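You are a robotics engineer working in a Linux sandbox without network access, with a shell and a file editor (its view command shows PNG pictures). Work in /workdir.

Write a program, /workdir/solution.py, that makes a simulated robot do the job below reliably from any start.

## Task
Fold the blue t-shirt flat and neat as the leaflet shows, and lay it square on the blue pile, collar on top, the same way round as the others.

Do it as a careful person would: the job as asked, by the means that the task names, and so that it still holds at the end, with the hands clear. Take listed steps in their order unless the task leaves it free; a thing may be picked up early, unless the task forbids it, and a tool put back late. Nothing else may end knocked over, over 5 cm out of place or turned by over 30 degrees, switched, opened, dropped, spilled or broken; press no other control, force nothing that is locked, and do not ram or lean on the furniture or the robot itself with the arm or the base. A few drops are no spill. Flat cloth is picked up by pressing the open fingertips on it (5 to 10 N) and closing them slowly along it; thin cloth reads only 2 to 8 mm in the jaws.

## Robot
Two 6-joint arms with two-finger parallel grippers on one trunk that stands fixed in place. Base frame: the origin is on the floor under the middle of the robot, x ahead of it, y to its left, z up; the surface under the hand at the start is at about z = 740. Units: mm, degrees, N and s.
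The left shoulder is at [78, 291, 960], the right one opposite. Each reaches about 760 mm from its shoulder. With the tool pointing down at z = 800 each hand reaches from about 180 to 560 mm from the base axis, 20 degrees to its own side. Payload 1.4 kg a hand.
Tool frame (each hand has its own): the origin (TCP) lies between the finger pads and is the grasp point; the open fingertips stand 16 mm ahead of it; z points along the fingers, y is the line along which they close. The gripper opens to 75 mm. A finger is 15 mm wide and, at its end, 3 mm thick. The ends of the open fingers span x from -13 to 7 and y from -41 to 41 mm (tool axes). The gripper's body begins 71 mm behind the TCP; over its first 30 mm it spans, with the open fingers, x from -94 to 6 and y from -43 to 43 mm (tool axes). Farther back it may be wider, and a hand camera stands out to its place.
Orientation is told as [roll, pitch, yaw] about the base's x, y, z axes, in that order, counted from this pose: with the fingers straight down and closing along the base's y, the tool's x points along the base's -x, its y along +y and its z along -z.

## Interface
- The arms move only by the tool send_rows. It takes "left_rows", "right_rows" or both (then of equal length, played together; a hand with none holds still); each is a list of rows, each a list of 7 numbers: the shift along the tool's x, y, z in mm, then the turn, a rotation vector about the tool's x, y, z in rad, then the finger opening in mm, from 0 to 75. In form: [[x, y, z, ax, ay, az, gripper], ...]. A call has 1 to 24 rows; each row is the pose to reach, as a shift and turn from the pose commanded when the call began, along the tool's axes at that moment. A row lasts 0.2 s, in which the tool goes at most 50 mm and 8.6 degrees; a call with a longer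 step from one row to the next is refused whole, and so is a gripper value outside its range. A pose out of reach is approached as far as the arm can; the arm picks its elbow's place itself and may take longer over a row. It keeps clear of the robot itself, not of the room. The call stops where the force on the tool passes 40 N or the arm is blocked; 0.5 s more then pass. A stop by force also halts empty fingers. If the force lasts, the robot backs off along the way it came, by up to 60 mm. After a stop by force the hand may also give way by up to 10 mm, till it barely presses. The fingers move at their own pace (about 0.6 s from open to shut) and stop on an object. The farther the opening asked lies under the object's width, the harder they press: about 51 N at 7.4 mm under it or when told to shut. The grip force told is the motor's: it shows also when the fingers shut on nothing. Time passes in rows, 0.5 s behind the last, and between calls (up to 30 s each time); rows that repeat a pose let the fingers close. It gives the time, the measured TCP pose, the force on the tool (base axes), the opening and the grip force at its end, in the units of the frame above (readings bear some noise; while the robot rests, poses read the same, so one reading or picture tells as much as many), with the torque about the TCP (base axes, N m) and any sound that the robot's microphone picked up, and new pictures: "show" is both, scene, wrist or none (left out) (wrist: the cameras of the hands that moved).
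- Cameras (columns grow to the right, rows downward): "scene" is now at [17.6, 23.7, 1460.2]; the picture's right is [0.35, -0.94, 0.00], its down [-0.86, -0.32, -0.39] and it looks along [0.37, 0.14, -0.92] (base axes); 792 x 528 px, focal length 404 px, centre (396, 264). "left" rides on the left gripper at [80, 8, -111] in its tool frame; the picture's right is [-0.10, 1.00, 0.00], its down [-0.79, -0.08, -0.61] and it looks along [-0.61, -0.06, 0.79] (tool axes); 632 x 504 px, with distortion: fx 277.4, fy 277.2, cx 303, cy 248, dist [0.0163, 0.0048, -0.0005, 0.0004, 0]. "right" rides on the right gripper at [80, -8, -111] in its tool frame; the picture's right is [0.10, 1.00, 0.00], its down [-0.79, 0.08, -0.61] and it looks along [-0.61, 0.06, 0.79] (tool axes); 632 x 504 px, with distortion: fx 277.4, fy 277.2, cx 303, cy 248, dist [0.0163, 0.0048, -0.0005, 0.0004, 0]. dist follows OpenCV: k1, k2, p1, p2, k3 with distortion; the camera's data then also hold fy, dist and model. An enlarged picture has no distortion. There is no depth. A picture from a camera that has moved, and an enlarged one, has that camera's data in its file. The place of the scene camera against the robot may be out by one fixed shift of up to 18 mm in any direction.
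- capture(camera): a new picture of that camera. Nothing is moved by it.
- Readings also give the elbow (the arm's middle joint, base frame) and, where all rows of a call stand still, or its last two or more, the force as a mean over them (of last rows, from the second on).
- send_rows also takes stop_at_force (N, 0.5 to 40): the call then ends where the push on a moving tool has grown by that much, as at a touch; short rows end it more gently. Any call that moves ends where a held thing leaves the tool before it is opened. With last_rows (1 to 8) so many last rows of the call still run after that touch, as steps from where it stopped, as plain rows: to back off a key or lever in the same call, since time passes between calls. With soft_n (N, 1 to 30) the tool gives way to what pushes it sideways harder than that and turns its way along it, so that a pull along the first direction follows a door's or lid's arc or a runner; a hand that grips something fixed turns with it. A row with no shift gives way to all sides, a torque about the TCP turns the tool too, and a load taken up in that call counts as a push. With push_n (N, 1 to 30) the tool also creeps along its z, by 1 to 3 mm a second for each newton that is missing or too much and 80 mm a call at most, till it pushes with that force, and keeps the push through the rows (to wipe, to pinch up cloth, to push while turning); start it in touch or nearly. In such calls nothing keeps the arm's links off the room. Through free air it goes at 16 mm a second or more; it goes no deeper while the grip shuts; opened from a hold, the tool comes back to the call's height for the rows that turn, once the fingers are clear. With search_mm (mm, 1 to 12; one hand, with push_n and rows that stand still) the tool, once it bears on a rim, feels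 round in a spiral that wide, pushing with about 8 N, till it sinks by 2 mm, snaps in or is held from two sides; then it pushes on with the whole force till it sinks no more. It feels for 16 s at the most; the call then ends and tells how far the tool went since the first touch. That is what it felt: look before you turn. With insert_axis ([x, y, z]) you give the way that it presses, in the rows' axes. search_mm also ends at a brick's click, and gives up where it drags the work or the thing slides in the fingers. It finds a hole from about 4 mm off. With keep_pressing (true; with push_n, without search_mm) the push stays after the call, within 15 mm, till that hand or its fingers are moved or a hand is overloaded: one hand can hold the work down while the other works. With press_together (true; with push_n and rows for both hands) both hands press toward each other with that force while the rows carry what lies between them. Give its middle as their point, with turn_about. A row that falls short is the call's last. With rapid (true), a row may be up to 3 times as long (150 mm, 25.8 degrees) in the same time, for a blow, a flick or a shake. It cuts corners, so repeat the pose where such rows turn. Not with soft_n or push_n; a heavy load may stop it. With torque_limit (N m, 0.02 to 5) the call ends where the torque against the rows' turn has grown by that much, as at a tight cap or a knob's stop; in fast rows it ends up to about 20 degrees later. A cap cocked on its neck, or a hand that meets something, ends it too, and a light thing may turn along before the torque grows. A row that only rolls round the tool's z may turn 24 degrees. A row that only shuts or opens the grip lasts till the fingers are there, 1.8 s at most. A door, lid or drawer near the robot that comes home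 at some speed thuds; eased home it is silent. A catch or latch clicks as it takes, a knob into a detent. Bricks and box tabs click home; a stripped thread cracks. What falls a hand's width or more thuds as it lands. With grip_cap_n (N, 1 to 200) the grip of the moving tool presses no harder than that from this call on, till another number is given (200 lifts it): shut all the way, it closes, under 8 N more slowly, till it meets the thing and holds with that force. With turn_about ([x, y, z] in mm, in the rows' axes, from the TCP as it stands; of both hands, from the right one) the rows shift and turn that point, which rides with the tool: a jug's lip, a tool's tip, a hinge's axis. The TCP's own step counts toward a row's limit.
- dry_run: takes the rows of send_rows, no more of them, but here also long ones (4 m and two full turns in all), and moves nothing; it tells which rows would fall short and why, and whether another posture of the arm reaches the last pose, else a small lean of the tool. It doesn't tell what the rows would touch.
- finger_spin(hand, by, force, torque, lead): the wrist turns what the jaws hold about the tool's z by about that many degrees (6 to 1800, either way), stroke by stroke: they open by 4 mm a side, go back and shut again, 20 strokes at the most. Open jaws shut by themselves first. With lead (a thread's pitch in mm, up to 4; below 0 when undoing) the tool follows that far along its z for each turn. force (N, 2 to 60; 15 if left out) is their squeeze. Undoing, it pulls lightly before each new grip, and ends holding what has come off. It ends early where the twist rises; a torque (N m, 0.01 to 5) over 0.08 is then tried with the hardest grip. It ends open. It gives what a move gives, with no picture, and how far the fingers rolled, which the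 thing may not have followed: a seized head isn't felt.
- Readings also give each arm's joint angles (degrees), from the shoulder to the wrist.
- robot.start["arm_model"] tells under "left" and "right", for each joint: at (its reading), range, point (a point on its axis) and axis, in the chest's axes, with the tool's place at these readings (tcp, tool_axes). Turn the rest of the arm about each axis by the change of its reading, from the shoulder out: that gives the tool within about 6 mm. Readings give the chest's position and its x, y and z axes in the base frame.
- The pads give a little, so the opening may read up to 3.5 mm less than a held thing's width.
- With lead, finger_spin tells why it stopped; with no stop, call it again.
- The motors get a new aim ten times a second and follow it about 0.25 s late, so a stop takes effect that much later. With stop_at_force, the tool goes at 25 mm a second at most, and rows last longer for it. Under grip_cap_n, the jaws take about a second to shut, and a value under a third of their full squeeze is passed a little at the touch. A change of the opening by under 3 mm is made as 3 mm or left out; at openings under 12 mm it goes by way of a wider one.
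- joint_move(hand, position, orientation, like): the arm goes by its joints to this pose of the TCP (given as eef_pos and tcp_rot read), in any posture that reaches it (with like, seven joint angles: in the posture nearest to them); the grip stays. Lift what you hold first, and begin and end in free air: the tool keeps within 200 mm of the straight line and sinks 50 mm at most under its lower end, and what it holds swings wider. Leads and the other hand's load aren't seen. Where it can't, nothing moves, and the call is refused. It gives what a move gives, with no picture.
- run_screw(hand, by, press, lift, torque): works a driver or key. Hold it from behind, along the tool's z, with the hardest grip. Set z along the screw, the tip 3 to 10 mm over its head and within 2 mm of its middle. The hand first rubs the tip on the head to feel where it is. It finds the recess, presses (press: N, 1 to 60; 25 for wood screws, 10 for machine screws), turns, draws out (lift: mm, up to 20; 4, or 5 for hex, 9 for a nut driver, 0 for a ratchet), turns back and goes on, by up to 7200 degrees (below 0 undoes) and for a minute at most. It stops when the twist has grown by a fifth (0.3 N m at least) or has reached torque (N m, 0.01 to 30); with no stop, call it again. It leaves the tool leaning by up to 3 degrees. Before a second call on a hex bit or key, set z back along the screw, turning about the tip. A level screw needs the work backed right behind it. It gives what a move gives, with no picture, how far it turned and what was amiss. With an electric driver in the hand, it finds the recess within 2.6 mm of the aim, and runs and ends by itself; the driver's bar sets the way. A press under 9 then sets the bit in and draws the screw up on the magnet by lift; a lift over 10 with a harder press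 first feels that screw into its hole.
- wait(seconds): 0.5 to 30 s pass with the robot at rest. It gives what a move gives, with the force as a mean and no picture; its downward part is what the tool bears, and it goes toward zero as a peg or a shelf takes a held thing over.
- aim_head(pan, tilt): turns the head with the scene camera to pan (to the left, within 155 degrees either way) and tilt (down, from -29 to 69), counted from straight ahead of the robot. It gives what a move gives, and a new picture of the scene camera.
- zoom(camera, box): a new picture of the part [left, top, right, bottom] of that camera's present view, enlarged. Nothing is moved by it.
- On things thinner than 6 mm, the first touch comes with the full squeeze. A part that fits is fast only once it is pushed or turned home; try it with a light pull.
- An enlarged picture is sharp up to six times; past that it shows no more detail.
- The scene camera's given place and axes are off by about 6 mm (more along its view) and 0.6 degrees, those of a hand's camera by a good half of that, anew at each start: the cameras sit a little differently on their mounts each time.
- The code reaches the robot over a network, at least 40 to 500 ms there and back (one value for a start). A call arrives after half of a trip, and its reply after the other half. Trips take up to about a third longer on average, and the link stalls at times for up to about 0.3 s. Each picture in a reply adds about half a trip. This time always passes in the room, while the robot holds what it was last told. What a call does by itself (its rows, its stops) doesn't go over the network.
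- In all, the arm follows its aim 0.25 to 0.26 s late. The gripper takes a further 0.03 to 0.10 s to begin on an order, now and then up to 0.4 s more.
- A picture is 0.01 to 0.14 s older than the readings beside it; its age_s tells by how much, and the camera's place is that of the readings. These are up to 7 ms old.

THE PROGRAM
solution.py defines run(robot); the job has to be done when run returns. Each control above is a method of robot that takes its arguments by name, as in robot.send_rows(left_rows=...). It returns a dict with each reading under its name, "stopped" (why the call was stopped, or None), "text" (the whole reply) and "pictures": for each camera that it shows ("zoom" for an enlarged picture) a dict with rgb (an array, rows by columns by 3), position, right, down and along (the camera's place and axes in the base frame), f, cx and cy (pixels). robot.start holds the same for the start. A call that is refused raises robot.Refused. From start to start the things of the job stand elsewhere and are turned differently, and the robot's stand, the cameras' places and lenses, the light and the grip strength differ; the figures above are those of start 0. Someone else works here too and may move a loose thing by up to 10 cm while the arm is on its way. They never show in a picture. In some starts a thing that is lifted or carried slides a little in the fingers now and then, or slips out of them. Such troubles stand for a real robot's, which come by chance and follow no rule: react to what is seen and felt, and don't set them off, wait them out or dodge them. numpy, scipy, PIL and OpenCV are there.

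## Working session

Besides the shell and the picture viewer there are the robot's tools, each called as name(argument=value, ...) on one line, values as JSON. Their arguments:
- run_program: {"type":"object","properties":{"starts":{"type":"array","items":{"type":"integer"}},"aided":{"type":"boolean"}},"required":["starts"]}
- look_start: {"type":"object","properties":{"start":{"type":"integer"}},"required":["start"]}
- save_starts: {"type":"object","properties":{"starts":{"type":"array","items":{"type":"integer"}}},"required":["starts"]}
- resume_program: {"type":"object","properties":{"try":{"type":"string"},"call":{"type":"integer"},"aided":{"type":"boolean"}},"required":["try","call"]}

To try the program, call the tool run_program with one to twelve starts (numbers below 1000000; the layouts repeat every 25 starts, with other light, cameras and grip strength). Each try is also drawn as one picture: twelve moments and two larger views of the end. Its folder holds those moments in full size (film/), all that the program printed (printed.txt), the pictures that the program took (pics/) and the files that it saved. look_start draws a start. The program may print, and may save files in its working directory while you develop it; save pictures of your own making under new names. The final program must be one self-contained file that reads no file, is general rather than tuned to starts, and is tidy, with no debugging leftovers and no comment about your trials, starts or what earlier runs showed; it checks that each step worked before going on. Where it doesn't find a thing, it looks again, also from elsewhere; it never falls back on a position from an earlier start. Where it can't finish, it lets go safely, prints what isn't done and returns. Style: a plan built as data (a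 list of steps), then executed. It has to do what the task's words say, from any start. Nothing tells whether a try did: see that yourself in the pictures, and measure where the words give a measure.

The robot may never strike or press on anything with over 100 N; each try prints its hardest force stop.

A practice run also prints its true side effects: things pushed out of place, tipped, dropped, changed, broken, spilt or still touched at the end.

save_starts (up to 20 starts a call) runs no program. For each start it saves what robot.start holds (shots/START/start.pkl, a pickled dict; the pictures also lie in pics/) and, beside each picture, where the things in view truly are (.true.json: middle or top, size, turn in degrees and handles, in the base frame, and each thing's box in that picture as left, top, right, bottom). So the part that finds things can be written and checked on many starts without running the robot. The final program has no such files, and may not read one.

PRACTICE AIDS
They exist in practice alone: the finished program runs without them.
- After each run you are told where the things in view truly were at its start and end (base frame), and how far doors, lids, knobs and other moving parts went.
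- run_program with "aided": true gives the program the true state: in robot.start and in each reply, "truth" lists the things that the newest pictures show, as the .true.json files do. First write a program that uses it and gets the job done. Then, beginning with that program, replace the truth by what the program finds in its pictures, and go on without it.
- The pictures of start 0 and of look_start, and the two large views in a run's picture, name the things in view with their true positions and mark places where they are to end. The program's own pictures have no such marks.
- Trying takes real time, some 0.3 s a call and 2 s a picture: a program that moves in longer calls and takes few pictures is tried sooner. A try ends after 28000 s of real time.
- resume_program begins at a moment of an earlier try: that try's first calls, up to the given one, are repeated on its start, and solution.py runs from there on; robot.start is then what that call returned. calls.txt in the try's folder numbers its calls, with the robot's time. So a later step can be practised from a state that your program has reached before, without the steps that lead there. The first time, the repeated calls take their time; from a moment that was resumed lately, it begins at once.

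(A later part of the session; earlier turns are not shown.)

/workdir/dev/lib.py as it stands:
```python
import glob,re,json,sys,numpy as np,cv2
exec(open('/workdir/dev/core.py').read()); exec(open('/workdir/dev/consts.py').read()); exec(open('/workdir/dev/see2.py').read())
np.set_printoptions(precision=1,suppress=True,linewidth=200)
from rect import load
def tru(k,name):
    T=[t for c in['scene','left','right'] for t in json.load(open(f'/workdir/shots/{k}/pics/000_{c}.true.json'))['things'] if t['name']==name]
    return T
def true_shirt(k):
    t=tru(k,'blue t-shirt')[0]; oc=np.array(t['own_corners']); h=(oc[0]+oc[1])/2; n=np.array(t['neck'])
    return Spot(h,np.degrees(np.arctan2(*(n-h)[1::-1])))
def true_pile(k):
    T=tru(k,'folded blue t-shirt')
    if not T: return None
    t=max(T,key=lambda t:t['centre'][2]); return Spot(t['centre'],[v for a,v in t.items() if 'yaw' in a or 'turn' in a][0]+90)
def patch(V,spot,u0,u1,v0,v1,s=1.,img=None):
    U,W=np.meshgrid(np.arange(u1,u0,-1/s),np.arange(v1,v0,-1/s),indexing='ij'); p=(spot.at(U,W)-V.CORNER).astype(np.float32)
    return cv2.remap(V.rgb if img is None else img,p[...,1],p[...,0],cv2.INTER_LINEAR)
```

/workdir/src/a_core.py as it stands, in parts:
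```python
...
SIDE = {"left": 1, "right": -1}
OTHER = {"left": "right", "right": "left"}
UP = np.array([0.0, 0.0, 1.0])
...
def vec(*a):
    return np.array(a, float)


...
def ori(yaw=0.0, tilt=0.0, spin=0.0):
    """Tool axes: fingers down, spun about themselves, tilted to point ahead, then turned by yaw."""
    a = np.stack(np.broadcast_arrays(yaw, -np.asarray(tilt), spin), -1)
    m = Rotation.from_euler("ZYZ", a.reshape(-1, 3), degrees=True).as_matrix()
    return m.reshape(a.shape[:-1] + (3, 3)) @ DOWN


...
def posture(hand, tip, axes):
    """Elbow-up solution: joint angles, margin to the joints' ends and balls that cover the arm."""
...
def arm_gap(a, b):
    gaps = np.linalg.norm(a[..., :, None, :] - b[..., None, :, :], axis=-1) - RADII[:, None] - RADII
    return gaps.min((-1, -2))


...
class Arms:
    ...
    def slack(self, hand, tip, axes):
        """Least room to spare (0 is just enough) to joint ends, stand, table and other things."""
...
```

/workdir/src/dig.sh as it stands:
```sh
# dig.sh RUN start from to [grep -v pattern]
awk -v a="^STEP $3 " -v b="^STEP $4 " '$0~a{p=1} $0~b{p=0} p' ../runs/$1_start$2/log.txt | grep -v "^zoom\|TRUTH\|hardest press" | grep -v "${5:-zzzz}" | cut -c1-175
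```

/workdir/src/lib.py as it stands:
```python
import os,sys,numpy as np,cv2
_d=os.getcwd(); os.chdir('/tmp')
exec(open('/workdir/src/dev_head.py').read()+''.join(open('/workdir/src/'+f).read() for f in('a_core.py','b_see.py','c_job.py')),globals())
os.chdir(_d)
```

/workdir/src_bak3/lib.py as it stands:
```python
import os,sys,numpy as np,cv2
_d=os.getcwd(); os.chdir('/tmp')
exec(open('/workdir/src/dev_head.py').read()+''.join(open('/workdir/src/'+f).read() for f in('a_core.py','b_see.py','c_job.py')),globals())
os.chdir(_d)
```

View /workdir/pics/m.png

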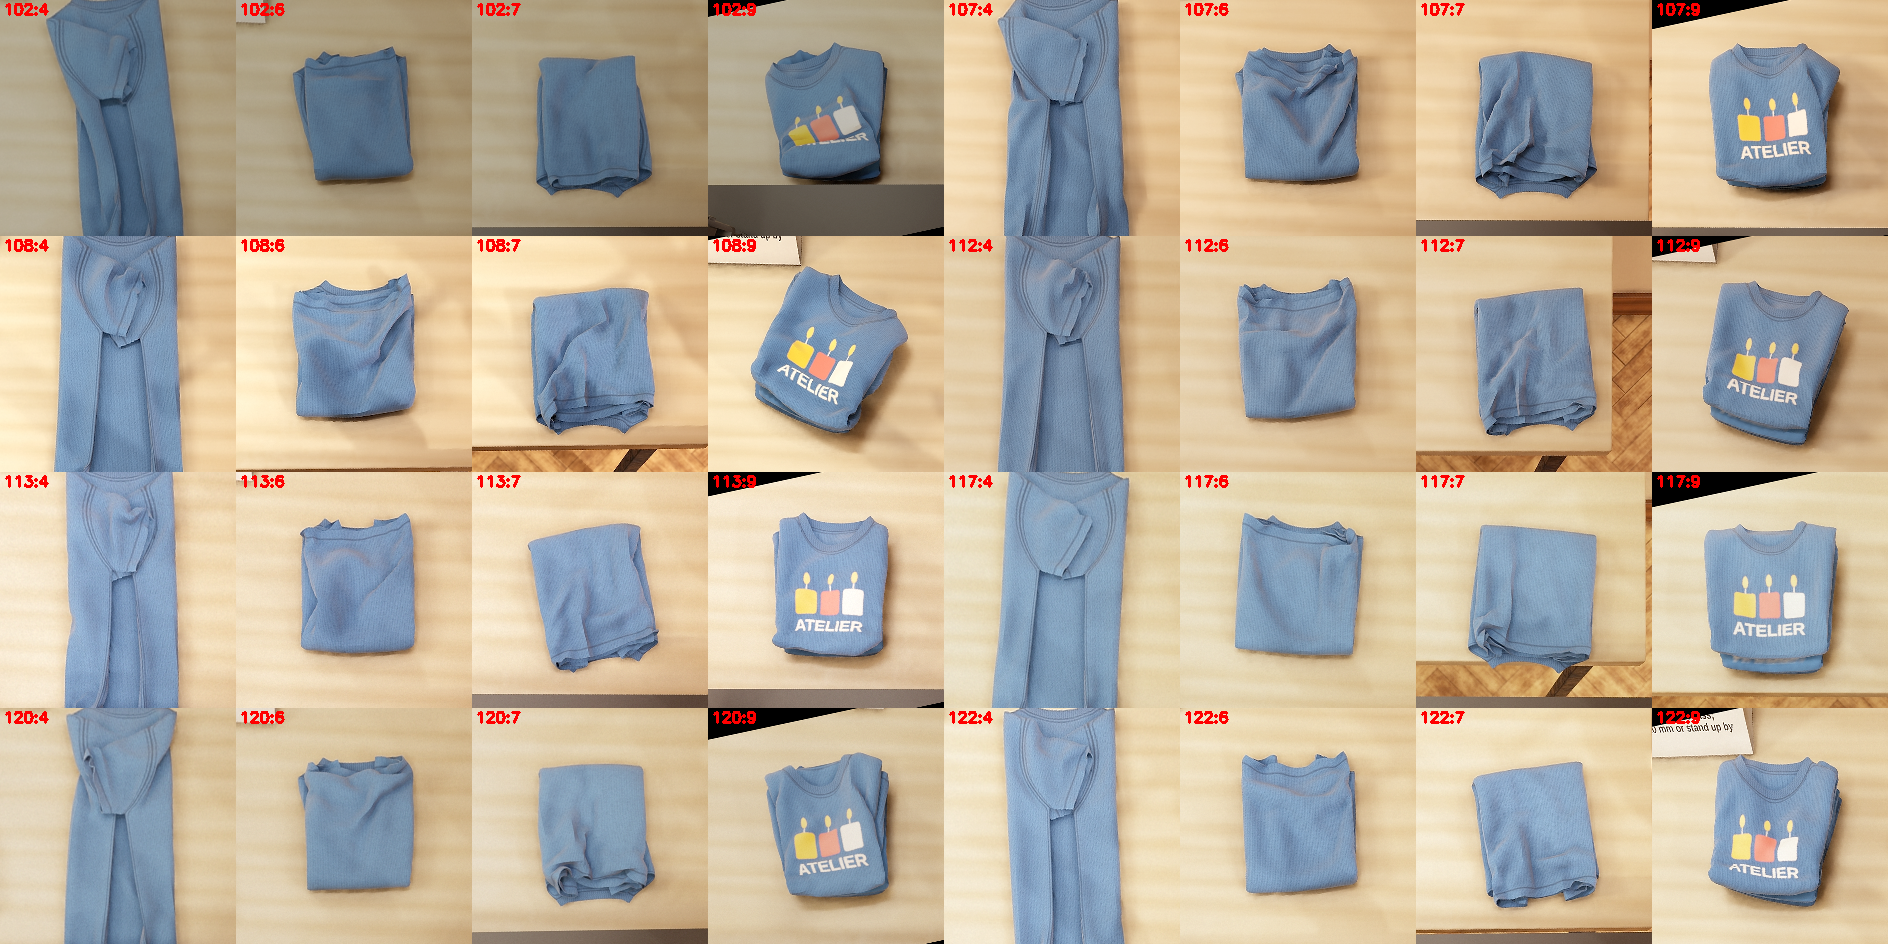

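```bash
cd /workdir/src && bash dig.sh 040 104 4 5 | head -70; echo ======; bash dig.sh 040 115 4 5 | head -40; echo; grep -h "^grip" ../runs/040_*/log.txt | awk '{print}' | cut -c1-120 | head -80
```

```text
STEP 4 fold the second side and sleeve in call 28 t 56.4
grip right [ 543.5 -254.9  740. ] off 0.0 yaw -0.29 tilt 20.0 gap None room 42
grip left [ 234.  -160.3  740. ] off 20.0 yaw 199.71 tilt 20.0 gap 64 room -2
grip right [ 543.5 -254.9  740. ] off 0.0 yaw -0.29 tilt 20.0 gap 64 room 22
  t=63.8 l aim [417.8  -4.8 851.4] err [ 6.2 -3.6 -1.8] ori [-115.   14.   -5.] F [1.0, -1.2, 0.2] gap 74.9
  t=63.8 r aim [ 492.2 -387.4  836.1] err [ 1.8 -1.2  4.8] ori [-13.  16.   1.] F [-1.1, -0.1, 0.4] gap 74.9
  t=66.1 l aim [ 239.7 -176.3  794. ] err [ 11.5 -20.8  -6.6] ori [-161.   19.    2.] F [-2.1, 2.7, -0.8] gap 74.9
  t=66.1 r aim [ 543.4 -269.9  794. ] err [ 1.6 -0.8  3.1] ori [-1. 21.  3.] F [-2.3, -0.5, 0.1] gap 74.9
  t=67.3 l aim [ 239.7 -176.3  794. ] err [ 3.5 -8.4 -1.3] ori [-160.   20.   -1.] F [0.8, -2.0, -0.2] gap 74.9
  t=68.4 r aim [ 543.4 -269.9  764.4] err [2.1 0.  3.5] ori [-1. 21.  3.] F [0.8, 0.4, 0.3] gap 74.9
  t=68.4 l aim [ 239.7 -176.3  764.4] err [-9.  19.7  1.7] ori [-158.   20.   -8.] F [0.9, -1.9, -0.3] gap 74.9
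sighted right [1. 4. 0.] 0.64 h 3
sighted left [-14. -24.   0.] 0.53 h 3
  t=70.6 r aim [ 546.  -266.9  765.3] err [0. 0. 0.] ori [-1. 20.  3.] F [-1.0, 0.2, -0.5] gap 29.6
  t=70.6 l aim [ 229.4 -165.4  762.2] err [0. 0. 0.] ori [-158.   20.   -7.] F [0.0, -2.1, 0.1] gap 34.6
> left hand out of reach, approached as far as the arm can: row 1 (row 1: the arm would meet the robot's body; short by 22.0 mm and 0.0 degrees)
  t=71.8 r aim [ 546.  -266.9  762.1] err [ 0.6  1.1 -0.1] ori [-1. 21.  3.] F [0.2, -0.9, 0.5] gap 29.6
  t=71.8 l aim [ 229.4 -165.4  758.9] err [ 0.4 -0.4  3.1] ori [-158.   20.   -6.] F [-0.7, 0.3, 0.1] gap 34.6
  t=72.9 r aim [ 546.  -266.9  758.8] err [0.3 1.3 0. ] ori [-1. 21.  3.] F [0.0, -0.2, 0.9] gap 29.6
  t=72.9 l aim [ 229.4 -165.4  755.6] err [ 0.4 -0.4  6.3] ori [-158.   20.   -6.] F [-0.6, 0.4, 0.7] gap 34.6
  t=74.1 r aim [ 546.  -266.9  755.6] err [0.3 0.4 1. ] ori [-1. 21.  3.] F [0.9, 0.3, 0.1] gap 29.6
  t=74.1 l aim [ 229.4 -165.4  752.3] err [ 0.3 -0.3  9.6] ori [-158.   20.   -6.] F [0.0, 0.1, 0.1] gap 34.6
  t=75.2 r aim [ 546.  -266.9  752.3] err [0.4 0.7 1.2] ori [-1. 21.  3.] F [0.2, -0.9, 0.4] gap 29.6
  t=75.2 l aim [ 229.7 -165.8  761.8] err [0. 0. 0.] ori [-158.   20.   -6.] F [-0.8, 0.3, 0.0] gap 34.6
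> left hand out of reach, approached as far as the arm can: row 1 (row 1: the arm would meet the robot's body; short by 3.0 mm and 0.0 degrees)
  t=76.3 r aim [ 546.  -266.9  749.1] err [ 0.1  1.1 -0.1] ori [-1. 20.  3.] F [-1.5, 0.1, 0.1] gap 29.6
  t=76.3 l aim [ 229.7 -165.8  758.5] err [0.  0.  3.3] ori [-158.   20.   -6.] F [0.5, 1.0, -0.5] gap 34.6
> left hand out of reach, approached as far as the arm can: row 1 (row 1: the arm would meet the robot's body; short by 4.0 mm and 0.0 degrees)
  t=77.4 r aim [ 546.  -266.9  745.8] err [0.3 0.6 0.7] ori [-1. 21.  3.] F [-0.9, -0.4, 0.5] gap 29.6
  t=77.4 l aim [ 229.7 -165.8  755.2] err [0.  0.  6.6] ori [-158.   20.   -6.] F [0.3, 0.6, -0.3] gap 34.6
  t=78.5 r aim [ 546.  -266.9  742.6] err [0.4 1.2 1. ] ori [-1. 21.  3.] F [-0.1, 0.1, 3.0] gap 29.6
  t=78.5 l aim [ 229.7 -165.7  761.7] err [0. 0. 0.] ori [-158.   20.   -6.] F [-0.4, 0.2, -0.2] gap 34.6
> left hand out of reach, approached as far as the arm can: row 1 (row 1: the arm would meet the robot's body; short by 3.0 mm and 0.0 degrees)
  t=79.7 r aim [ 546.  -266.9  741. ] err [0.3 1.2 2.4] ori [-1. 21.  3.] F [-1.4, -0.1, 4.4] gap 29.6
  t=79.7 l aim [ 229.7 -165.7  758.4] err [0.  0.  3.3] ori [-158.   20.   -6.] F [0.3, -0.5, -0.4] gap 34.6
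> left hand out of reach, approached as far as the arm can: row 1 (row 1: the arm would meet the robot's body; short by 4.0 mm and 0.0 degrees)
  t=80.8 r aim [ 546.  -266.9  739.4] err [0.1 1.1 3.6] ori [-1. 21.  3.] F [-1.5, -0.1, 7.7] gap 29.6
  t=80.8 l aim [ 229.7 -165.7  755.1] err [0.  0.  6.6] ori [-158.   20.   -6.] F [0.1, 0.7, 0.9] gap 34.6
  t=81.9 l aim [ 229.7 -165.6  761.6] err [0. 0. 0.] ori [-158.   20.   -6.] F [0.3, 0.2, 0.8] gap 34.6
> left hand out of reach, approached as far as the arm can: row 1 (row 1: the arm would meet the robot's body; short by 3.0 mm and 0.0 degrees)
  t=83.0 l aim [ 229.7 -165.6  758.3] err [-0.1  0.   3.3] ori [-158.   20.   -6.] F [-0.2, 0.7, -0.2] gap 34.6
> left hand out of reach, approached as far as the arm can: row 1 (row 1: the arm would meet the robot's body; short by 4.0 mm and 0.0 degrees)
  t=84.2 l aim [ 229.6 -165.6  761.6] err [0. 0. 0.] ori [-158.   20.   -6.] F [-0.4, 0.7, 0.0] gap 34.6
> left hand out of reach, approached as far as the arm can: row 1 (row 1: the arm would meet the robot's body; short by 3.0 mm and 0.0 degrees)
  t=85.3 l aim [ 229.6 -165.6  758.3] err [0.  0.1 3.2] ori [-158.   20.   -6.] F [-0.4, 1.0, -1.1] gap 34.6
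> left hand out of reach, approached as far as the arm can: row 1 (row 1: the arm would meet the robot's body; short by 3.0 mm and 0.0 degrees)
  t=86.5 l aim [ 229.6 -165.5  761.5] err [0. 0. 0.] ori [-158.   20.   -6.] F [-1.1, -0.1, 0.0] gap 34.6
> left hand out of reach, approached as far as the arm can: row 1 (row 1: the arm would meet the robot's body; short by 3.0 mm and 0.0 degrees)
  t=87.7 l aim [ 229.6 -165.5  758.2] err [0.  0.  3.3] ori [-158.   20.   -6.] F [0.0, 0.3, 0.8] gap 34.6
> left hand out of reach, approached as far as the arm can: row 1 (row 1: the arm would meet the robot's body; short by 3.0 mm and 0.0 degrees)
  t=88.8 l aim [ 229.6 -165.5  761.5] err [0. 0. 0.] ori [-158.   20.   -6.] F [-1.0, -0.1, 0.0] gap 34.6
> left hand out of reach, approached as far as the arm can: row 1 (row 1: the arm would meet the robot's body; short by 3.0 mm and 0.0 degrees)
FAILED fold the second side and sleeve in the fingertips did not meet the table
  t=90.6 l aim [ 229.6 -165.5  761.5] err [-1.6  3.4 -0.6] ori [-158.   20.   -7.] F [-1.1, 1.2, 0.0] gap 30.4
  t=90.6 r aim [ 546.  -266.9  739.4] err [0.2 1.  3.7] ori [-1. 21.  3.] F [-1.3, 0.0, 7.0] gap 29.6
course left [-15.   0.   0.] room 25
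course right [0. 0. 0.] room 16
course left [-15.   0.   0.] room 16
  t=92.4 l aim [ 229.6 -165.5  831.5] err [-2.9  7.1 -1. ] ori [-163.   25.    6.] F [0.6, -2.9, -0.4] gap 30.4
  t=92.4 r aim [ 546.  -266.9  809.4] err [-0.8  2.  -1. ] ori [-1. 20.  3.] F [-1.8, 0.3, -0.9] gap 29.6
  t=98.2 l aim [263.3 495.4 949.7] err [ 0.6  0.9 22.5] ori [15.  3. -2.] F [2.4, 1.5, 0.7] gap 30.4
  t=98.2 r aim [ 218.  -539.6  942. ] err [ 0.8  1.9 -1.7] ori [-49.   4.  -0.] F [0.7, -0.5, -0.1] gap 29.6
  t=100.4 l aim [130. 520. 965.] err [ 1.6  1.5 27. ] ori [59.  2.  2.] F [-0.1, 1.1, 0.1] gap 30.4
  t=100.4 r aim [ 130. -520.  965.] err [-0.1  0.3 -0.5] ori [-60.   0.   0.] F [1.0, -1.4, 0.2] gap 29.6
  t=101.6 l aim [130. 520. 965.] err [-0.2 -1.1  1.4] ori [60. -0.  0.] F [1.4, 0.3, -0.1] gap 30.4
======
STEP 4 fold the second side and sleeve in call 23 t 42.6
grip right [ 551.7 -250.2  740. ] off 0.0 yaw -0.07 tilt 20.0 gap None room 42
grip left [ 241.8 -156.8  740. ] off 20.0 yaw 199.93 tilt 20.0 gap 62 room -3
grip right [ 551.7 -250.2  740. ] off 0.0 yaw -0.07 tilt 20.0 gap 62 room 20
  t=49.0 l aim [422.    0.3 851.6] err [ 1.4  3.2 -0. ] ori [-114.   15.   -7.] F [-2.4, 2.5, -0.3] gap 74.7
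  t=49.0 r aim [ 499.7 -385.8  837.1] err [1.  0.7 1.9] ori [-13.  16.   2.] F [-0.6, 0.1, -0.2] gap 74.7
  t=50.9 l aim [ 247.6 -172.8  794. ] err [  8.9 -13.6  -2.2] ori [-160.   20.    1.] F [-1.5, 3.0, -0.6] gap 74.7
  t=50.9 r aim [ 551.7 -265.2  794. ] err [-0.9 -0.5  0.5] ori [-1. 20.  3.] F [-2.8, 0.3, 0.6] gap 74.7
  t=51.8 l aim [ 247.6 -172.8  794. ] err [ 1.6 -5.9  0.6] ori [-160.   20.   -1.] F [0.2, -0.9, 0.0] gap 74.7
  t=52.7 r aim [ 551.7 -265.2  764.4] err [0.6 0.2 1.5] ori [-1. 20.  3.] F [-0.2, -0.1, -0.2] gap 74.7
  t=52.7 l aim [ 247.6 -172.8  764.4] err [-8.2 14.5  2.6] ori [-158.   20.   -7.] F [0.5, -2.0, -0.1] gap 74.7
sighted right [16. -5.  0.] 0.56 h 3
sighted left [-14. -10.   0.] 0.81 h 3
  t=54.3 r aim [ 569.7 -269.8  762.4] err [0. 0. 0.] ori [-1. 20.  3.] F [-0.7, 0.2, -0.2] gap 30.3
  t=54.3 l aim [ 229.3 -165.2  764.2] err [0. 0. 0.] ori [-158.   20.   -7.] F [0.7, -1.4, -0.1] gap 34.0
> left hand out of reach, approached as far as the arm can: row 1 (row 1: the arm would meet the robot's body; short by 3.0 mm and 0.0 degrees)
  t=55.2 r aim [ 569.7 -269.8  759. ] err [-1.4  0.2 -0.2] ori [-1. 20.  3.] F [-0.1, 1.2, -0.6] gap 30.3
  t=55.2 l aim [ 229.3 -165.2  760.9] err [-0.4  0.5  0.2] ori [-158.   20.   -7.] F [1.0, -2.4, 0.2] gap 34.0
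  t=56.1 r aim [ 569.7 -269.8  755.6] err [-1.3  0.2  0.2] ori [-1. 20.  3.] F [-0.9, 0.3, 0.0] gap 30.3
  t=56.1 l aim [ 229.3 -165.2  757.6] err [-0.5  0.7  3.4] ori [-158.   20.   -7.] F [0.2, -1.4, 0.6] gap 34.0
> left hand out of reach, approached as far as the arm can: row 1 (row 1: the arm would meet the robot's body; short by 3.0 mm and 0.0 degrees)
  t=57.0 r aim [ 569.7 -269.8  752.2] err [-1.7 -0.4 -1.3] ori [-1. 20.  3.] F [-3.3, -0.2, 0.2] gap 30.3
  t=57.0 l aim [ 228.8 -164.6  761. ] err [0. 0. 0.] ori [-158.   20.   -7.] F [1.8, -1.1, -0.8] gap 34.0
> left hand out of reach, approached as far as the arm can: row 1 (row 1: the arm would meet the robot's body; short by 3.0 mm and 0.0 degrees)
  t=57.9 r aim [ 569.7 -269.8  748.8] err [-1.6  0.1  0.4] ori [-1. 20.  3.] F [-2.0, -0.5, 1.6] gap 30.3
  t=57.9 l aim [ 228.8 -164.6  757.7] err [0.  0.  3.3] ori [-158.   20.   -7.] F [0.8, -1.7, -0.1] gap 34.0
> left hand out of reach, approached as far as the arm can: row 1 (row 1: the arm would meet the robot's body; short by 3.0 mm and 0.0 degrees)
  t=58.7 r aim [ 569.7 -269.8  745.4] err [-2.  -0.3  2.5] ori [-1. 20.  3.] F [-1.6, 0.1, 6.5] gap 30.3
  t=58.7 l aim [ 228.8 -164.6  761. ] err [0. 0. 0.] ori [-158.   20.   -7.] F [0.0, -0.6, 0.2] gap 34.0
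> left hand out of reach, approached as far as the arm can: row 1 (row 1: the arm would meet the robot's body; short by 4.0 mm and 0.0 degrees)
  t=59.6 l aim [ 228.8 -164.6  757.7] err [0.  0.  3.3] ori [-158.   20.   -7.] F [0.4, -1.2, 0.3] gap 34.0
> left hand out of reach, approached as far as the arm can: row 1 (row 1: the arm would meet the robot's body; short by 3.0 mm and 0.0 degrees)
  t=60.5 l aim [ 228.8 -164.6  761. ] err [0. 0. 0.] ori [-158.   20.   -7.] F [0.2, -0.2, -0.1] gap 34.0
> left hand out of reach, approached as far as the arm can: row 1 (row 1: the arm would meet the robot's body; short by 3.0 mm and 0.0 degrees)
  t=61.4 l aim [ 228.8 -164.6  757.7] err [0.  0.  3.3] ori [-158.   20.   -7.] F [-0.1, -1.4, -0.4] gap 34.0
> left hand out of reach, approached as far as the arm can: row 1 (row 1: the arm would meet the robot's body; short by 4.0 mm and 0.0 degrees)
  t=62.3 l aim [ 228.8 -164.6  754.4] err [0.  0.  6.6] ori [-158.   20.   -7.] F [0.3, -0.8, -0.3] gap 34.0
  t=63.2 l aim [ 228.8 -164.6  761. ] err [0. 0. 0.] ori [-158.   20.   -7.] F [1.5, -1.0, -1.2] gap 34.0
> left hand out of reach, approached as far as the arm can: row 1 (row 1: the arm would meet the robot's body; short by 4.0 mm and 0.0 degrees)
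  t=64.1 l aim [ 228.8 -164.6  757.7] err [0.  0.  3.3] ori [-158.   20.   -7.] F [0.4, -0.3, -0.1] gap 34.0

grip right [ 505.5 -212.4  740. ] off 0.0 yaw 0.67 tilt 20.0 gap None room 42
grip left [ 194.5 -123.1  740. ] off 20.0 yaw 20.67 tilt -20.0 gap 38 room 1
grip right [ 505.5 -212.4  740. ] off 0.0 yaw 0.67 tilt 15.0 gap 35 room 7
grip left [513.6 227.7 740. ] off 0.0 yaw 0.55 tilt 20.0 gap None room 42
grip right [204.5 131.7 740. ] off -5.0 yaw -4.45 tilt -15.0 gap 31 room 1
grip left [513.6 227.7 740. ] off 0.0 yaw 0.55 tilt 0.0 gap 40 room 11
grip left [522.4 216.4 740. ] off 0.0 yaw 0.19 tilt 20.0 gap None room 42
grip right [212.7 122.4 740. ] off 0.0 yaw 0.19 tilt -15.0 gap 28 room 1
grip left [522.4 216.4 740. ] off 0.0 yaw 0.19 tilt 5.0 gap 30 room 6
grip right [ 518.5 -223.5  740. ] off 0.0 yaw 0.38 tilt 20.0 gap None room 42
grip left [ 207.8 -132.6  740. ] off 5.0 yaw 5.38 tilt -15.0 gap 32 room 2
grip right [ 518.5 -223.5  740. ] off 0.0 yaw 0.38 tilt 0.0 gap 41 room 10
grip left [544.1  76.  740. ] off 0.0 yaw -0.29 tilt 15.0 gap None room 17
grip right [233.7 -15.4 740. ] off 0.0 yaw -0.29 tilt -10.0 gap 36 room 3
grip left [544.1  76.  740. ] off 0.0 yaw -0.29 tilt 10.0 gap 36 room 5
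grip right [ 543.5 -254.9  740. ] off 0.0 yaw -0.29 tilt 20.0 gap None room 42
grip left [ 234.  -160.3  740. ] off 20.0 yaw 199.71 tilt 20.0 gap 64 room -2
grip right [ 543.5 -254.9  740. ] off 0.0 yaw -0.29 tilt 20.0 gap 64 room 22
grip right [ 495.4 -173.1  740. ] off 0.0 yaw -1.39 tilt 20.0 gap None room 42
grip left [190.  -72.7 740. ] off 20.0 yaw 18.61 tilt -25.0 gap 31 room -3
grip right [ 495.4 -173.1  740. ] off 0.0 yaw -1.39 tilt 20.0 gap 31 room 6
grip left [515.2 243.2 740. ] off 0.0 yaw 0.72 tilt 20.0 gap None room 42
grip right [206.4 146.3 740. ] off -10.0 yaw -9.28 tilt -15.0 gap 36 room 3
grip left [515.2 243.2 740. ] off 0.0 yaw 0.72 tilt 0.0 gap 44 room 13
grip right [ 628.1 -174.8  740. ] off 0.0 yaw 0.72 tilt 25.0 gap None room 31
grip left [317.  -85.7 740. ] off 0.0 yaw 0.72 tilt 0.0 gap 54 room 3
grip right [ 628.1 -174.8  740. ] off 0.0 yaw 0.72 tilt 25.0 gap 54 room 14
grip left [629.1 232.6 740. ] off 0.0 yaw -0.79 tilt 25.0 gap None room 35
grip right [317.9 143.9 740. ] off 5.0 yaw -175.79 tilt -25.0 gap 62 room -2
grip left [629.1 232.6 740. ] off 0.0 yaw -0.79 tilt 25.0 gap 62 room 21
grip right [ 625.4 -124.5  740. ] off 0.0 yaw 0.0 tilt 30.0 gap None room 22
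grip left [315.4 -31.5 740. ] off 0.0 yaw 0.0 tilt 5.0 gap 75 room 7
grip right [ 625.4 -124.5  740. ] off 0.0 yaw 0.0 tilt 30.0 gap 75 room 22
grip left [630. 229. 740.] off 0.0 yaw 0.0 tilt 25.0 gap None room 35
grip right [320. 136. 740.] off 0.0 yaw -180.0 tilt -25.0 gap 63 room -1
grip left [630. 229. 740.] off 0.0 yaw 0.0 tilt 25.0 gap 63 room 21
grip right [ 505.5 -208.5  740. ] off 0.0 yaw -0.48 tilt 20.0 gap None room 42
grip left [ 196.3 -112.9  740. ] off 20.0 yaw 19.52 tilt -20.0 gap 37 room 1
grip right [ 505.5 -208.5  740. ] off 0.0 yaw -0.48 tilt 15.0 gap 35 room 7
grip left [518.8 234.  740. ] off 0.0 yaw -0.89 tilt 20.0 gap None room 35
grip right [207.4 145.9 740. ] off -10.0 yaw -10.89 tilt -15.0 gap 37 room 3
grip left [518.8 234.  740. ] off 0.0 yaw -0.89 tilt 5.0 gap 39 room 10
grip left [557.4 162.1 740. ] off 0.0 yaw -1.2 tilt 15.0 gap None room 20
grip right [245.5  75.6 740. ] off 0.0 yaw -1.2 tilt -10.0 gap 40 room 3
grip left [557.4 162.1 740. ] off 0.0 yaw -1.2 tilt 10.0 gap 40 room 6
grip right [ 551.7 -250.2  740. ] off 0.0 yaw -0.07 tilt 20.0 gap None room 42
grip left [ 241.8 -156.8  740. ] off 20.0 yaw 199.93 tilt 20.0 gap 62 room -3
grip right [ 551.7 -250.2  740. ] off 0.0 yaw -0.07 tilt 20.0 gap 62 room 20
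grip right [ 583.8 -174.1  740. ] off 0.0 yaw -2.28 tilt 20.0 gap None room 42
grip left [277.8 -68.8 740. ] off 0.0 yaw -2.28 tilt -5.0 gap 55 room 5
grip right [ 583.8 -174.1  740. ] off 0.0 yaw -2.28 tilt 15.0 gap 53 room 8
grip left [599.8 220.9 740. ] off 0.0 yaw -3.46 tilt 20.0 gap None room 40
grip right [284.7 146.8 740. ] off 5.0 yaw -178.46 tilt 0.0 gap 41 room -7
grip left [599.8 220.9 740. ] off 0.0 yaw -3.46 tilt 30.0 gap 55 room 17
grip left [513.6 174.1 740. ] off 0.0 yaw -0.91 tilt 20.0 gap None room 28
grip right [202.1  86.  740. ] off -5.0 yaw -5.91 tilt -15.0 gap 31 room 1
grip left [513.6 174.1 740. ] off 0.0 yaw -0.91 tilt 0.0 gap 40 room 10
grip right [ 520.4 -253.6  740. ] off 0.0 yaw 1.8 tilt 20.0 gap None room 42
grip left [ 207.6 -170.4  740. ] off 20.0 yaw 21.8 tilt -20.0 gap 38 room 0
grip right [ 520.4 -253.6  740. ] off 0.0 yaw 1.8 tilt 15.0 gap 36 room 7
grip left [507.8 166.3 740. ] off 0.0 yaw 0.58 tilt 15.0 gap None room 17
grip right [198.7  70.2 740. ] off -20.0 yaw -19.42 tilt -20.0 gap 34 room -1
grip left [507.8 166.3 740. ] off 0.0 yaw 0.58 tilt 15.0 gap 34 room 7
grip right [ 514.3 -240.2  740. ] off 0.0 yaw 0.38 tilt 20.0 gap None room 42
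grip left [ 203.7 -149.3  740. ] off 10.0 yaw 10.38 tilt -15.0 gap 37 room 3
grip right [ 514.3 -240.2  740. ] off 0.0 yaw 0.38 tilt 0.0 gap 45 room 13
grip right [ 573.3 -175.8  740. ] off 0.0 yaw 0.72 tilt 20.0 gap None room 42
grip left [262.1 -86.7 740. ] off 0.0 yaw 0.72 tilt -10.0 gap 41 room 7
grip right [ 573.3 -175.8  740. ] off 0.0 yaw 0.72 tilt 15.0 gap 39 room 2
grip left [554.5 248.1 740. ] off 0.0 yaw 2.59 tilt 20.0 gap None room 37
grip right [249.  141.1 740. ] off -10.0 yaw -187.41 tilt 15.0 gap 64 room 0
grip left [554.5 248.1 740. ] off 0.0 yaw 2.59 tilt 20.0 gap 64 room 22
```

```bash
cd /workdir/src && cat > /tmp/t1.py <<'E'
import sys; sys.path.insert(0,'/workdir/src')
from lib import *
class A(Arms):
    def __init__(s): s.obstacles={}
a=A()
for hand,pt,far in (('left',(234,-160),(543,-255)),('left',(242,-157),(552,-250)),('right',(318,144),(629,233)),('right',(285,147),(600,221)),('right',(249,141),(554,248))):
    print(hand,pt)
    p=vec(*pt,740); f=vec(*far,740)
    for yaw in (0,10*SIDE[hand],20*SIDE[hand]):
        out=[]
        for tilt in (-25,-20,-15,-10,-5,0,5):
            ax=ori(yaw,tilt); r,b=a.slack(hand,np.array([p-4*UP,p+50*UP]),ax); q,m,_=posture(hand,p,ax)
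            g=[round(arm_gap(b,posture(OTHER[hand],f,ori(0,t))[2]).min()) for t in (20,10,0)]
            out.append(f'{tilt}:{round(r.min())}/{round(float(m))}/{g}')
        print('  yaw',yaw,*out)
    print('   q',posture(hand,p,ori(0,-10))[0].round(), 'flip',posture(hand,p,ori(200,20))[0].round(), 'far room',[round(float(a.slack(OTHER[hand],f,ori(0,t))[0])) for t in (30,20,10,0)])
E
python3 /tmp/t1.py
```

```text
left (234, -160)
  yaw 0 -25:-65/-17/[-2, -4, -4] -20:-45/-10/[12, 10, -3] -15:-26/-3/[28, 20, -11] -10:-6/4/[40, 17, -22] -5:-4/11/[37, 18, -28] 0:-12/17/[36, 21, -29] 5:-21/23/[37, 23, -24]
  yaw 10 -25:-21/-2/[15, 12, 19] -20:-6/3/[25, 22, 12] -15:8/9/[38, 35, -2] -10:3/13/[52, 30, -14] -5:-4/18/[46, 28, -21] 0:-12/22/[42, 28, -23] 5:-21/24/[41, 26, -20]
  yaw 20 -25:22/14/[34, 32, 36] -20:19/17/[41, 38, 21] -15:10/20/[50, 48, 7] -10:3/22/[61, 44, -5] -5:-4/23/[55, 39, -13] 0:-12/25/[48, 34, -17] 5:-21/26/[44, 29, -16]
   q [-62.  78.  32.  75.  -9. -61.] flip [-67.  63.  59.  59. -20.  93.] far room [26, 48, 48, 2]
left (242, -157)
  yaw 0 -25:-70/-19/[-3, -5, -4] -20:-49/-11/[11, 9, -20] -15:-29/-4/[28, 16, -33] -10:-14/3/[37, 13, -43] -5:-4/10/[33, 14, -47] 0:-12/17/[32, 18, -44] 5:-21/23/[34, 13, -36]
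  yaw 10 -25:-26/-4/[14, 11, 7] -20:-18/2/[24, 21, -8] -15:4/7/[37, 31, -21] -10:3/12/[49, 27, -31] -5:-4/17/[43, 25, -37] 0:-12/21/[39, 22, -37] 5:-21/24/[37, 16, -32]
  yaw 20 -25:22/12/[33, 31, 18] -20:23/16/[40, 37, 4] -15:13/19/[49, 47, -9] -10:4/21/[60, 41, -20] -5:-4/23/[52, 35, -27] 0:-12/24/[45, 26, -29] 5:-21/25/[41, 20, -27]
   q [-61.  80.  29.  76.  -9. -60.] flip [-66.  63.  59.  59. -20.  94.] far room [26, 48, 48, -16]
right (318, 144)
  yaw 0 -25:-146/-44/[-6, -8, 6] -20:-121/-36/[8, 5, 16] -15:-97/-27/[21, 17, 18] -10:-73/-18/[22, 10, 11] -5:-49/-10/[18, -1, 0] 0:-25/-1/[2, -15, -14] 5:-2/7/[-12, -26, -25]
  yaw -10 -25:-105/-31/[12, 9, 19] -20:-85/-23/[21, 18, 27] -15:-66/-16/[33, 25, 26] -10:-47/-10/[31, 18, 19] -5:-29/-3/[23, 6, 7] 0:-12/3/[7, -9, -8] 5:5/9/[-8, -22, -21]
  yaw -20 -25:-60/-15/[31, 29, 37] -20:-46/-10/[37, 34, 41] -15:-32/-5/[45, 34, 36] -10:-20/0/[39, 27, 27] -5:-8/4/[28, 12, 13] 0:2/8/[11, -4, -3] 5:12/11/[-5, -19, -17]
   q [53. 87. 14. 85.  8. 53.] flip [  58.   86.   14.   96.   12. -143.] far room [26, 6, -84, -173]
right (285, 147)
  yaw 0 -25:-107/-31/[-13, -14, 2] -20:-84/-23/[4, 3, 4] -15:-61/-15/[22, -4, -4] -10:-39/-7/[15, -20, -20] -5:-17/1/[11, -34, -33] 0:-3/9/[9, -45, -44] 5:-17/16/[7, -51, -49]
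  yaw -10 -25:-65/-17/[1, 0, 13] -20:-47/-10/[14, 12, 21] -15:-29/-4/[29, 5, 5] -10:-13/2/[28, -11, -11] -5:3/8/[21, -26, -25] 0:-2/13/[17, -38, -36] 5:-16/18/[11, -46, -44]
  yaw -20 -25:-18/-2/[20, 18, 28] -20:-6/3/[28, 26, 30] -15:5/8/[40, 13, 13] -10:16/12/[39, -3, -2] -5:14/15/[31, -18, -17] 0:1/18/[24, -31, -30] 5:-13/21/[14, -42, -40]
   q [56. 87. 14. 85.  8. 56.] flip [  62.   86.   14.   96.   13. -140.] far room [26, 48, -29, -118]
right (249, 141)
  yaw 0 -25:-53/-13/[5, 2, 11] -20:-31/-5/[17, 13, -4] -15:-21/2/[31, 28, -17] -10:4/10/[46, 27, -26] -5:-4/17/[46, 27, -32] 0:-12/23/[44, 24, -32] 5:-21/27/[46, 18, -27]
  yaw -10 -25:-25/1/[24, 21, 24] -20:7/8/[32, 28, 9] -15:14/13/[42, 39, -4] -10:4/19/[54, 40, -14] -5:-4/23/[55, 38, -21] 0:-12/25/[51, 29, -24] 5:-21/28/[49, 22, -23]
  yaw -20 -25:22/16/[44, 41, 36] -20:27/19/[49, 45, 21] -15:16/22/[55, 52, 8] -10:5/24/[64, 54, -3] -5:-4/26/[65, 44, -11] 0:-12/27/[58, 33, -17] 5:-21/28/[53, 26, -18]
   q [59. 74. 41. 70.  9. 59.] flip [  65.   69.   47.   78.   14. -137.] far room [26, 48, 48, -21]
```

```bash
cd /workdir/src && python3 row.py 040 1,2,4 290 0.55 6 102,103,107,113,119,120,117,108; grep -h "^half\|^strip\|^STEP 2" ../runs/040_start{102,103,107,113,119,120,117,108}/log.txt | cut -c1-200
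```

```text
STEP 2 fold the first side and sleeve in call 6 t 10.4 layout 2 {} error [  2.2 -18.4  14.1]
half Spot((161.2,9.7),-1.1) 0.56 [87.5 81.5 82.5 82.5 81.5 81.5 82.5 81.5 80.5]
half Spot((185.8,-1.5),0.6) 0.66 [87.5 85.5 85.5 84.5 83.5 81.5 80.5 79.5 78.5]
half Spot((169.2,-15.7),6.4) 0.66 [76.5 75.5 74.5 70.5 67.5 65.5 73.5 84.5 92.5]
strip Spot((170.4,-26.3),7.4) length 421.53 off -4.22 0.94 [163. 165. 164. 163. 161. 160. 158. 157. 155. 154. 162. 167. 173. 178. 182.]
strip Spot((246.0,-10.2),5.6) length 429.35 off -3.81 0.94 [164. 167. 166. 166. 163. 162. 160. 158. 155. 154. 159. 166. 170. 176. 181.]
STEP 2 fold the first side and sleeve in call 6 t 9.6 layout 3 {} error [ 7.4  9.8 -3.6]
half Spot((187.0,0.3),0.4) 0.6 [89.5 89.5 90.5 91.5 90.5 90.5 88.5 88.5 89.5]
half Spot((187.0,0.3),0.4) 0.61 [89.5 90.5 90.5 91.5 90.5 90.5 88.5 88.5 89.5]
half Spot((175.0,-2.7),-0.1) 0.68 [96.5 98.5 97.5 95.5 93.5 91.5 88.5 86.5 81.5]
strip Spot((174.9,-8.7),0.9) length 422.44 off -3.79 0.9 [185. 187. 188. 187. 187. 186. 185. 184. 182. 180. 177. 175. 174. 175. 173.]
strip Spot((242.7,-8.7),1.9) length 423.6 off -3.46 0.91 [186. 189. 189. 187. 187. 185. 184. 183. 181. 179. 175. 175. 173. 174. 172.]
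STEP 2 fold the first side and sleeve in call 6 t 9.5 layout 7 {} error [12.9 -2.   0. ]
half Spot((156.0,26.4),-1.4) 0.52 [101.5  96.5  95.5  93.5  92.5  91.5  91.5  94.5  95.5]
half Spot((188.1,13.0),0.7) 0.62 [96.5 89.5 90.5 89.5 90.5 89.5 90.5 92.5 95.5]
half Spot((173.0,9.0),2.3) 0.64 [108.5 105.5 100.5  97.5  94.5  91.5  86.5  86.5  96.5]
strip Spot((172.7,17.8),1.0) length 418.56 off 3.7 0.89 [202. 200. 193. 188. 188. 185. 184. 183. 182. 172. 172. 171. 176. 183. 190.]
strip Spot((246.6,23.4),-0.1) length 425.14 off 2.04 0.92 [201. 200. 195. 190. 189. 188. 187. 186. 185. 181. 175. 173. 175. 181. 187.]
STEP 2 fold the first side and sleeve in call 6 t 10.3 layout 13 {} error [  8.4 -14.8  -7.3]
half Spot((169.6,19.4),-2.3) 0.6 [95.5 94.5 90.5 89.5 88.5 86.5 87.5 84.5 85.5]
half Spot((185.4,13.2),-0.9) 0.67 [93.5 92.5 90.5 88.5 87.5 85.5 85.5 83.5 83.5]
half Spot((171.5,12.8),1.4) 0.69 [96.5 95.5 91.5 81.5 85.5 86.5 85.5 85.5 84.5]
strip Spot((171.4,15.6),0.6) length 419.51 off 1.06 0.92 [184. 184. 183. 180. 176. 169. 171. 174. 174. 174. 172. 174. 173. 173. 172.]
strip Spot((239.2,19.6),-0.2) length 430.28 off -3.0 0.9 [184. 185. 185. 184. 181. 178. 177. 177. 177. 176. 172. 174. 173. 173. 172.]
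STEP 2 fold the first side and sleeve in call 6 t 9.9 layout 19 {} error [16.6 -0.7  3.6]
half Spot((173.5,-38.2),0.9) 0.58 [100.5  97.5  94.5  92.5  86.5  79.5  72.5  82.5  92.5]
half Spot((183.5,-38.1),1.8) 0.63 [99.5 96.5 93.5 89.5 83.5 76.5 68.5 79.5 89.5]
half Spot((166.1,-38.0),0.5) 0.5 [90.5 89.5 88.5 90.5 90.5 91.5 92.5 95.5 99.5]
strip Spot((165.4,-36.7),-0.6) length 417.83 off 9.74 0.85 [180. 180. 177. 177. 179. 179. 179. 177. 174. 171. 167. 174. 181. 188. 193.]
strip Spot((236.1,-44.0),0.5) length 430.16 off 6.93 0.75 [180. 181. 180. 178. 181. 181. 181. 180. 176. 172. 168. 171. 179. 186. 192.]
strip Spot((236.6,-44.3),0.6) length 429.6 off 7.82 0.76 [181. 180. 179. 179. 181. 182. 181. 178. 173. 171. 167. 174. 181. 188. 194.]
strip Spot((236.1,-44.5),0.6) length 430.01 off 6.82 0.76 [181. 180. 179. 179. 181. 182. 181. 178. 173. 170. 167. 174. 181. 188. 193.]
strip Spot((236.6,-44.2),0.6) length 429.58 off 5.9 0.76 [181. 180. 179. 179. 181. 181. 181. 178. 173. 171. 167. 174. 181. 188. 194.]
STEP 2 fold the first side and sleeve in call 6 t 10.3 layout 20 {} error [1.3 0.5 3.6]
half Spot((165.3,-18.6),-0.1) 0.55 [82.5 82.5 82.5 82.5 81.5 79.5 74.5 79.5 93.5]
half Spot((182.8,-16.4),0.4) 0.61 [81.5 81.5 81.5 80.5 79.5 77.5 71.5 77.5 90.5]
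half Spot((168.9,-17.3),-2.7) 0.53 [92.5 88.5 84.5 82.5 78.5 75.5 74.5 71.5 66.5]
strip Spot((169.2,-19.8),-1.0) length 419.99 off -5.8 0.9 [180. 179. 177. 175. 173. 172. 169. 166. 164. 161. 156. 151. 154. 156. 165.]
strip Spot((242.7,-25.9),0.1) length 426.5 off -2.17 0.84 [184. 183. 181. 178. 176. 174. 171. 167. 164. 161. 156. 150. 150. 156. 161.]
STEP 2 fold the first side and sleeve in call 6 t 9.6 layout 17 {} error [ -7.6   8.9 -14.7]
half Spot((256.6,15.6),-3.6) 0.81 [98.5 95.5 94.5 92.5 91.5 90.5 89.5 90.5 91.5]
half Spot((256.7,15.2),-3.5) 0.81 [98.5 95.5 94.5 93.5 92.5 91.5 89.5 91.5 92.5]
half Spot((254.7,15.0),-3.3) 0.8 [110.5 108.5 105.5 103.5 104.5 104.5 104.5 105.5 105.5]
strip Spot((255.7,24.1),-3.5) length 425.32 off -3.86 0.9 [202. 199. 197. 196. 193. 193. 192. 194. 193. 193. 193. 193. 194. 194. 195.]
strip Spot((255.2,24.3),-3.5) length 426.26 off -2.91 0.9 [202. 199. 198. 195. 193. 194. 193. 194. 193. 194. 192. 193. 195. 194. 195.]
STEP 2 fold the first side and sleeve in call 7 t 10.7 layout 8 {} error [  3.9 -12.5   0. ]
half Spot((296.0,11.2),-0.8) 0.83 [107.5 104.5 101.5 100.5  97.5  96.5  94.5  94.5  92.5]
half Spot((296.0,11.2),-0.8) 0.83 [107.5 104.5 101.5 100.5  97.5  96.5  94.5  94.5  92.5]
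half Spot((295.2,0.3),1.5) 0.84 [115.5 111.5 108.5 105.5 103.5 101.5  99.5  97.5  95.5]
strip Spot((297.3,14.7),-0.2) length 426.75 off -0.4 0.9 [206. 202. 200. 197. 196. 194. 193. 191. 189. 187. 187. 186. 184. 184. 183.]
strip Spot((297.8,14.7),-0.2) length 426.93 off -2.14 0.89 [206. 202. 199. 197. 196. 194. 192. 191. 189. 187. 187. 186. 184. 184. 183.]
```

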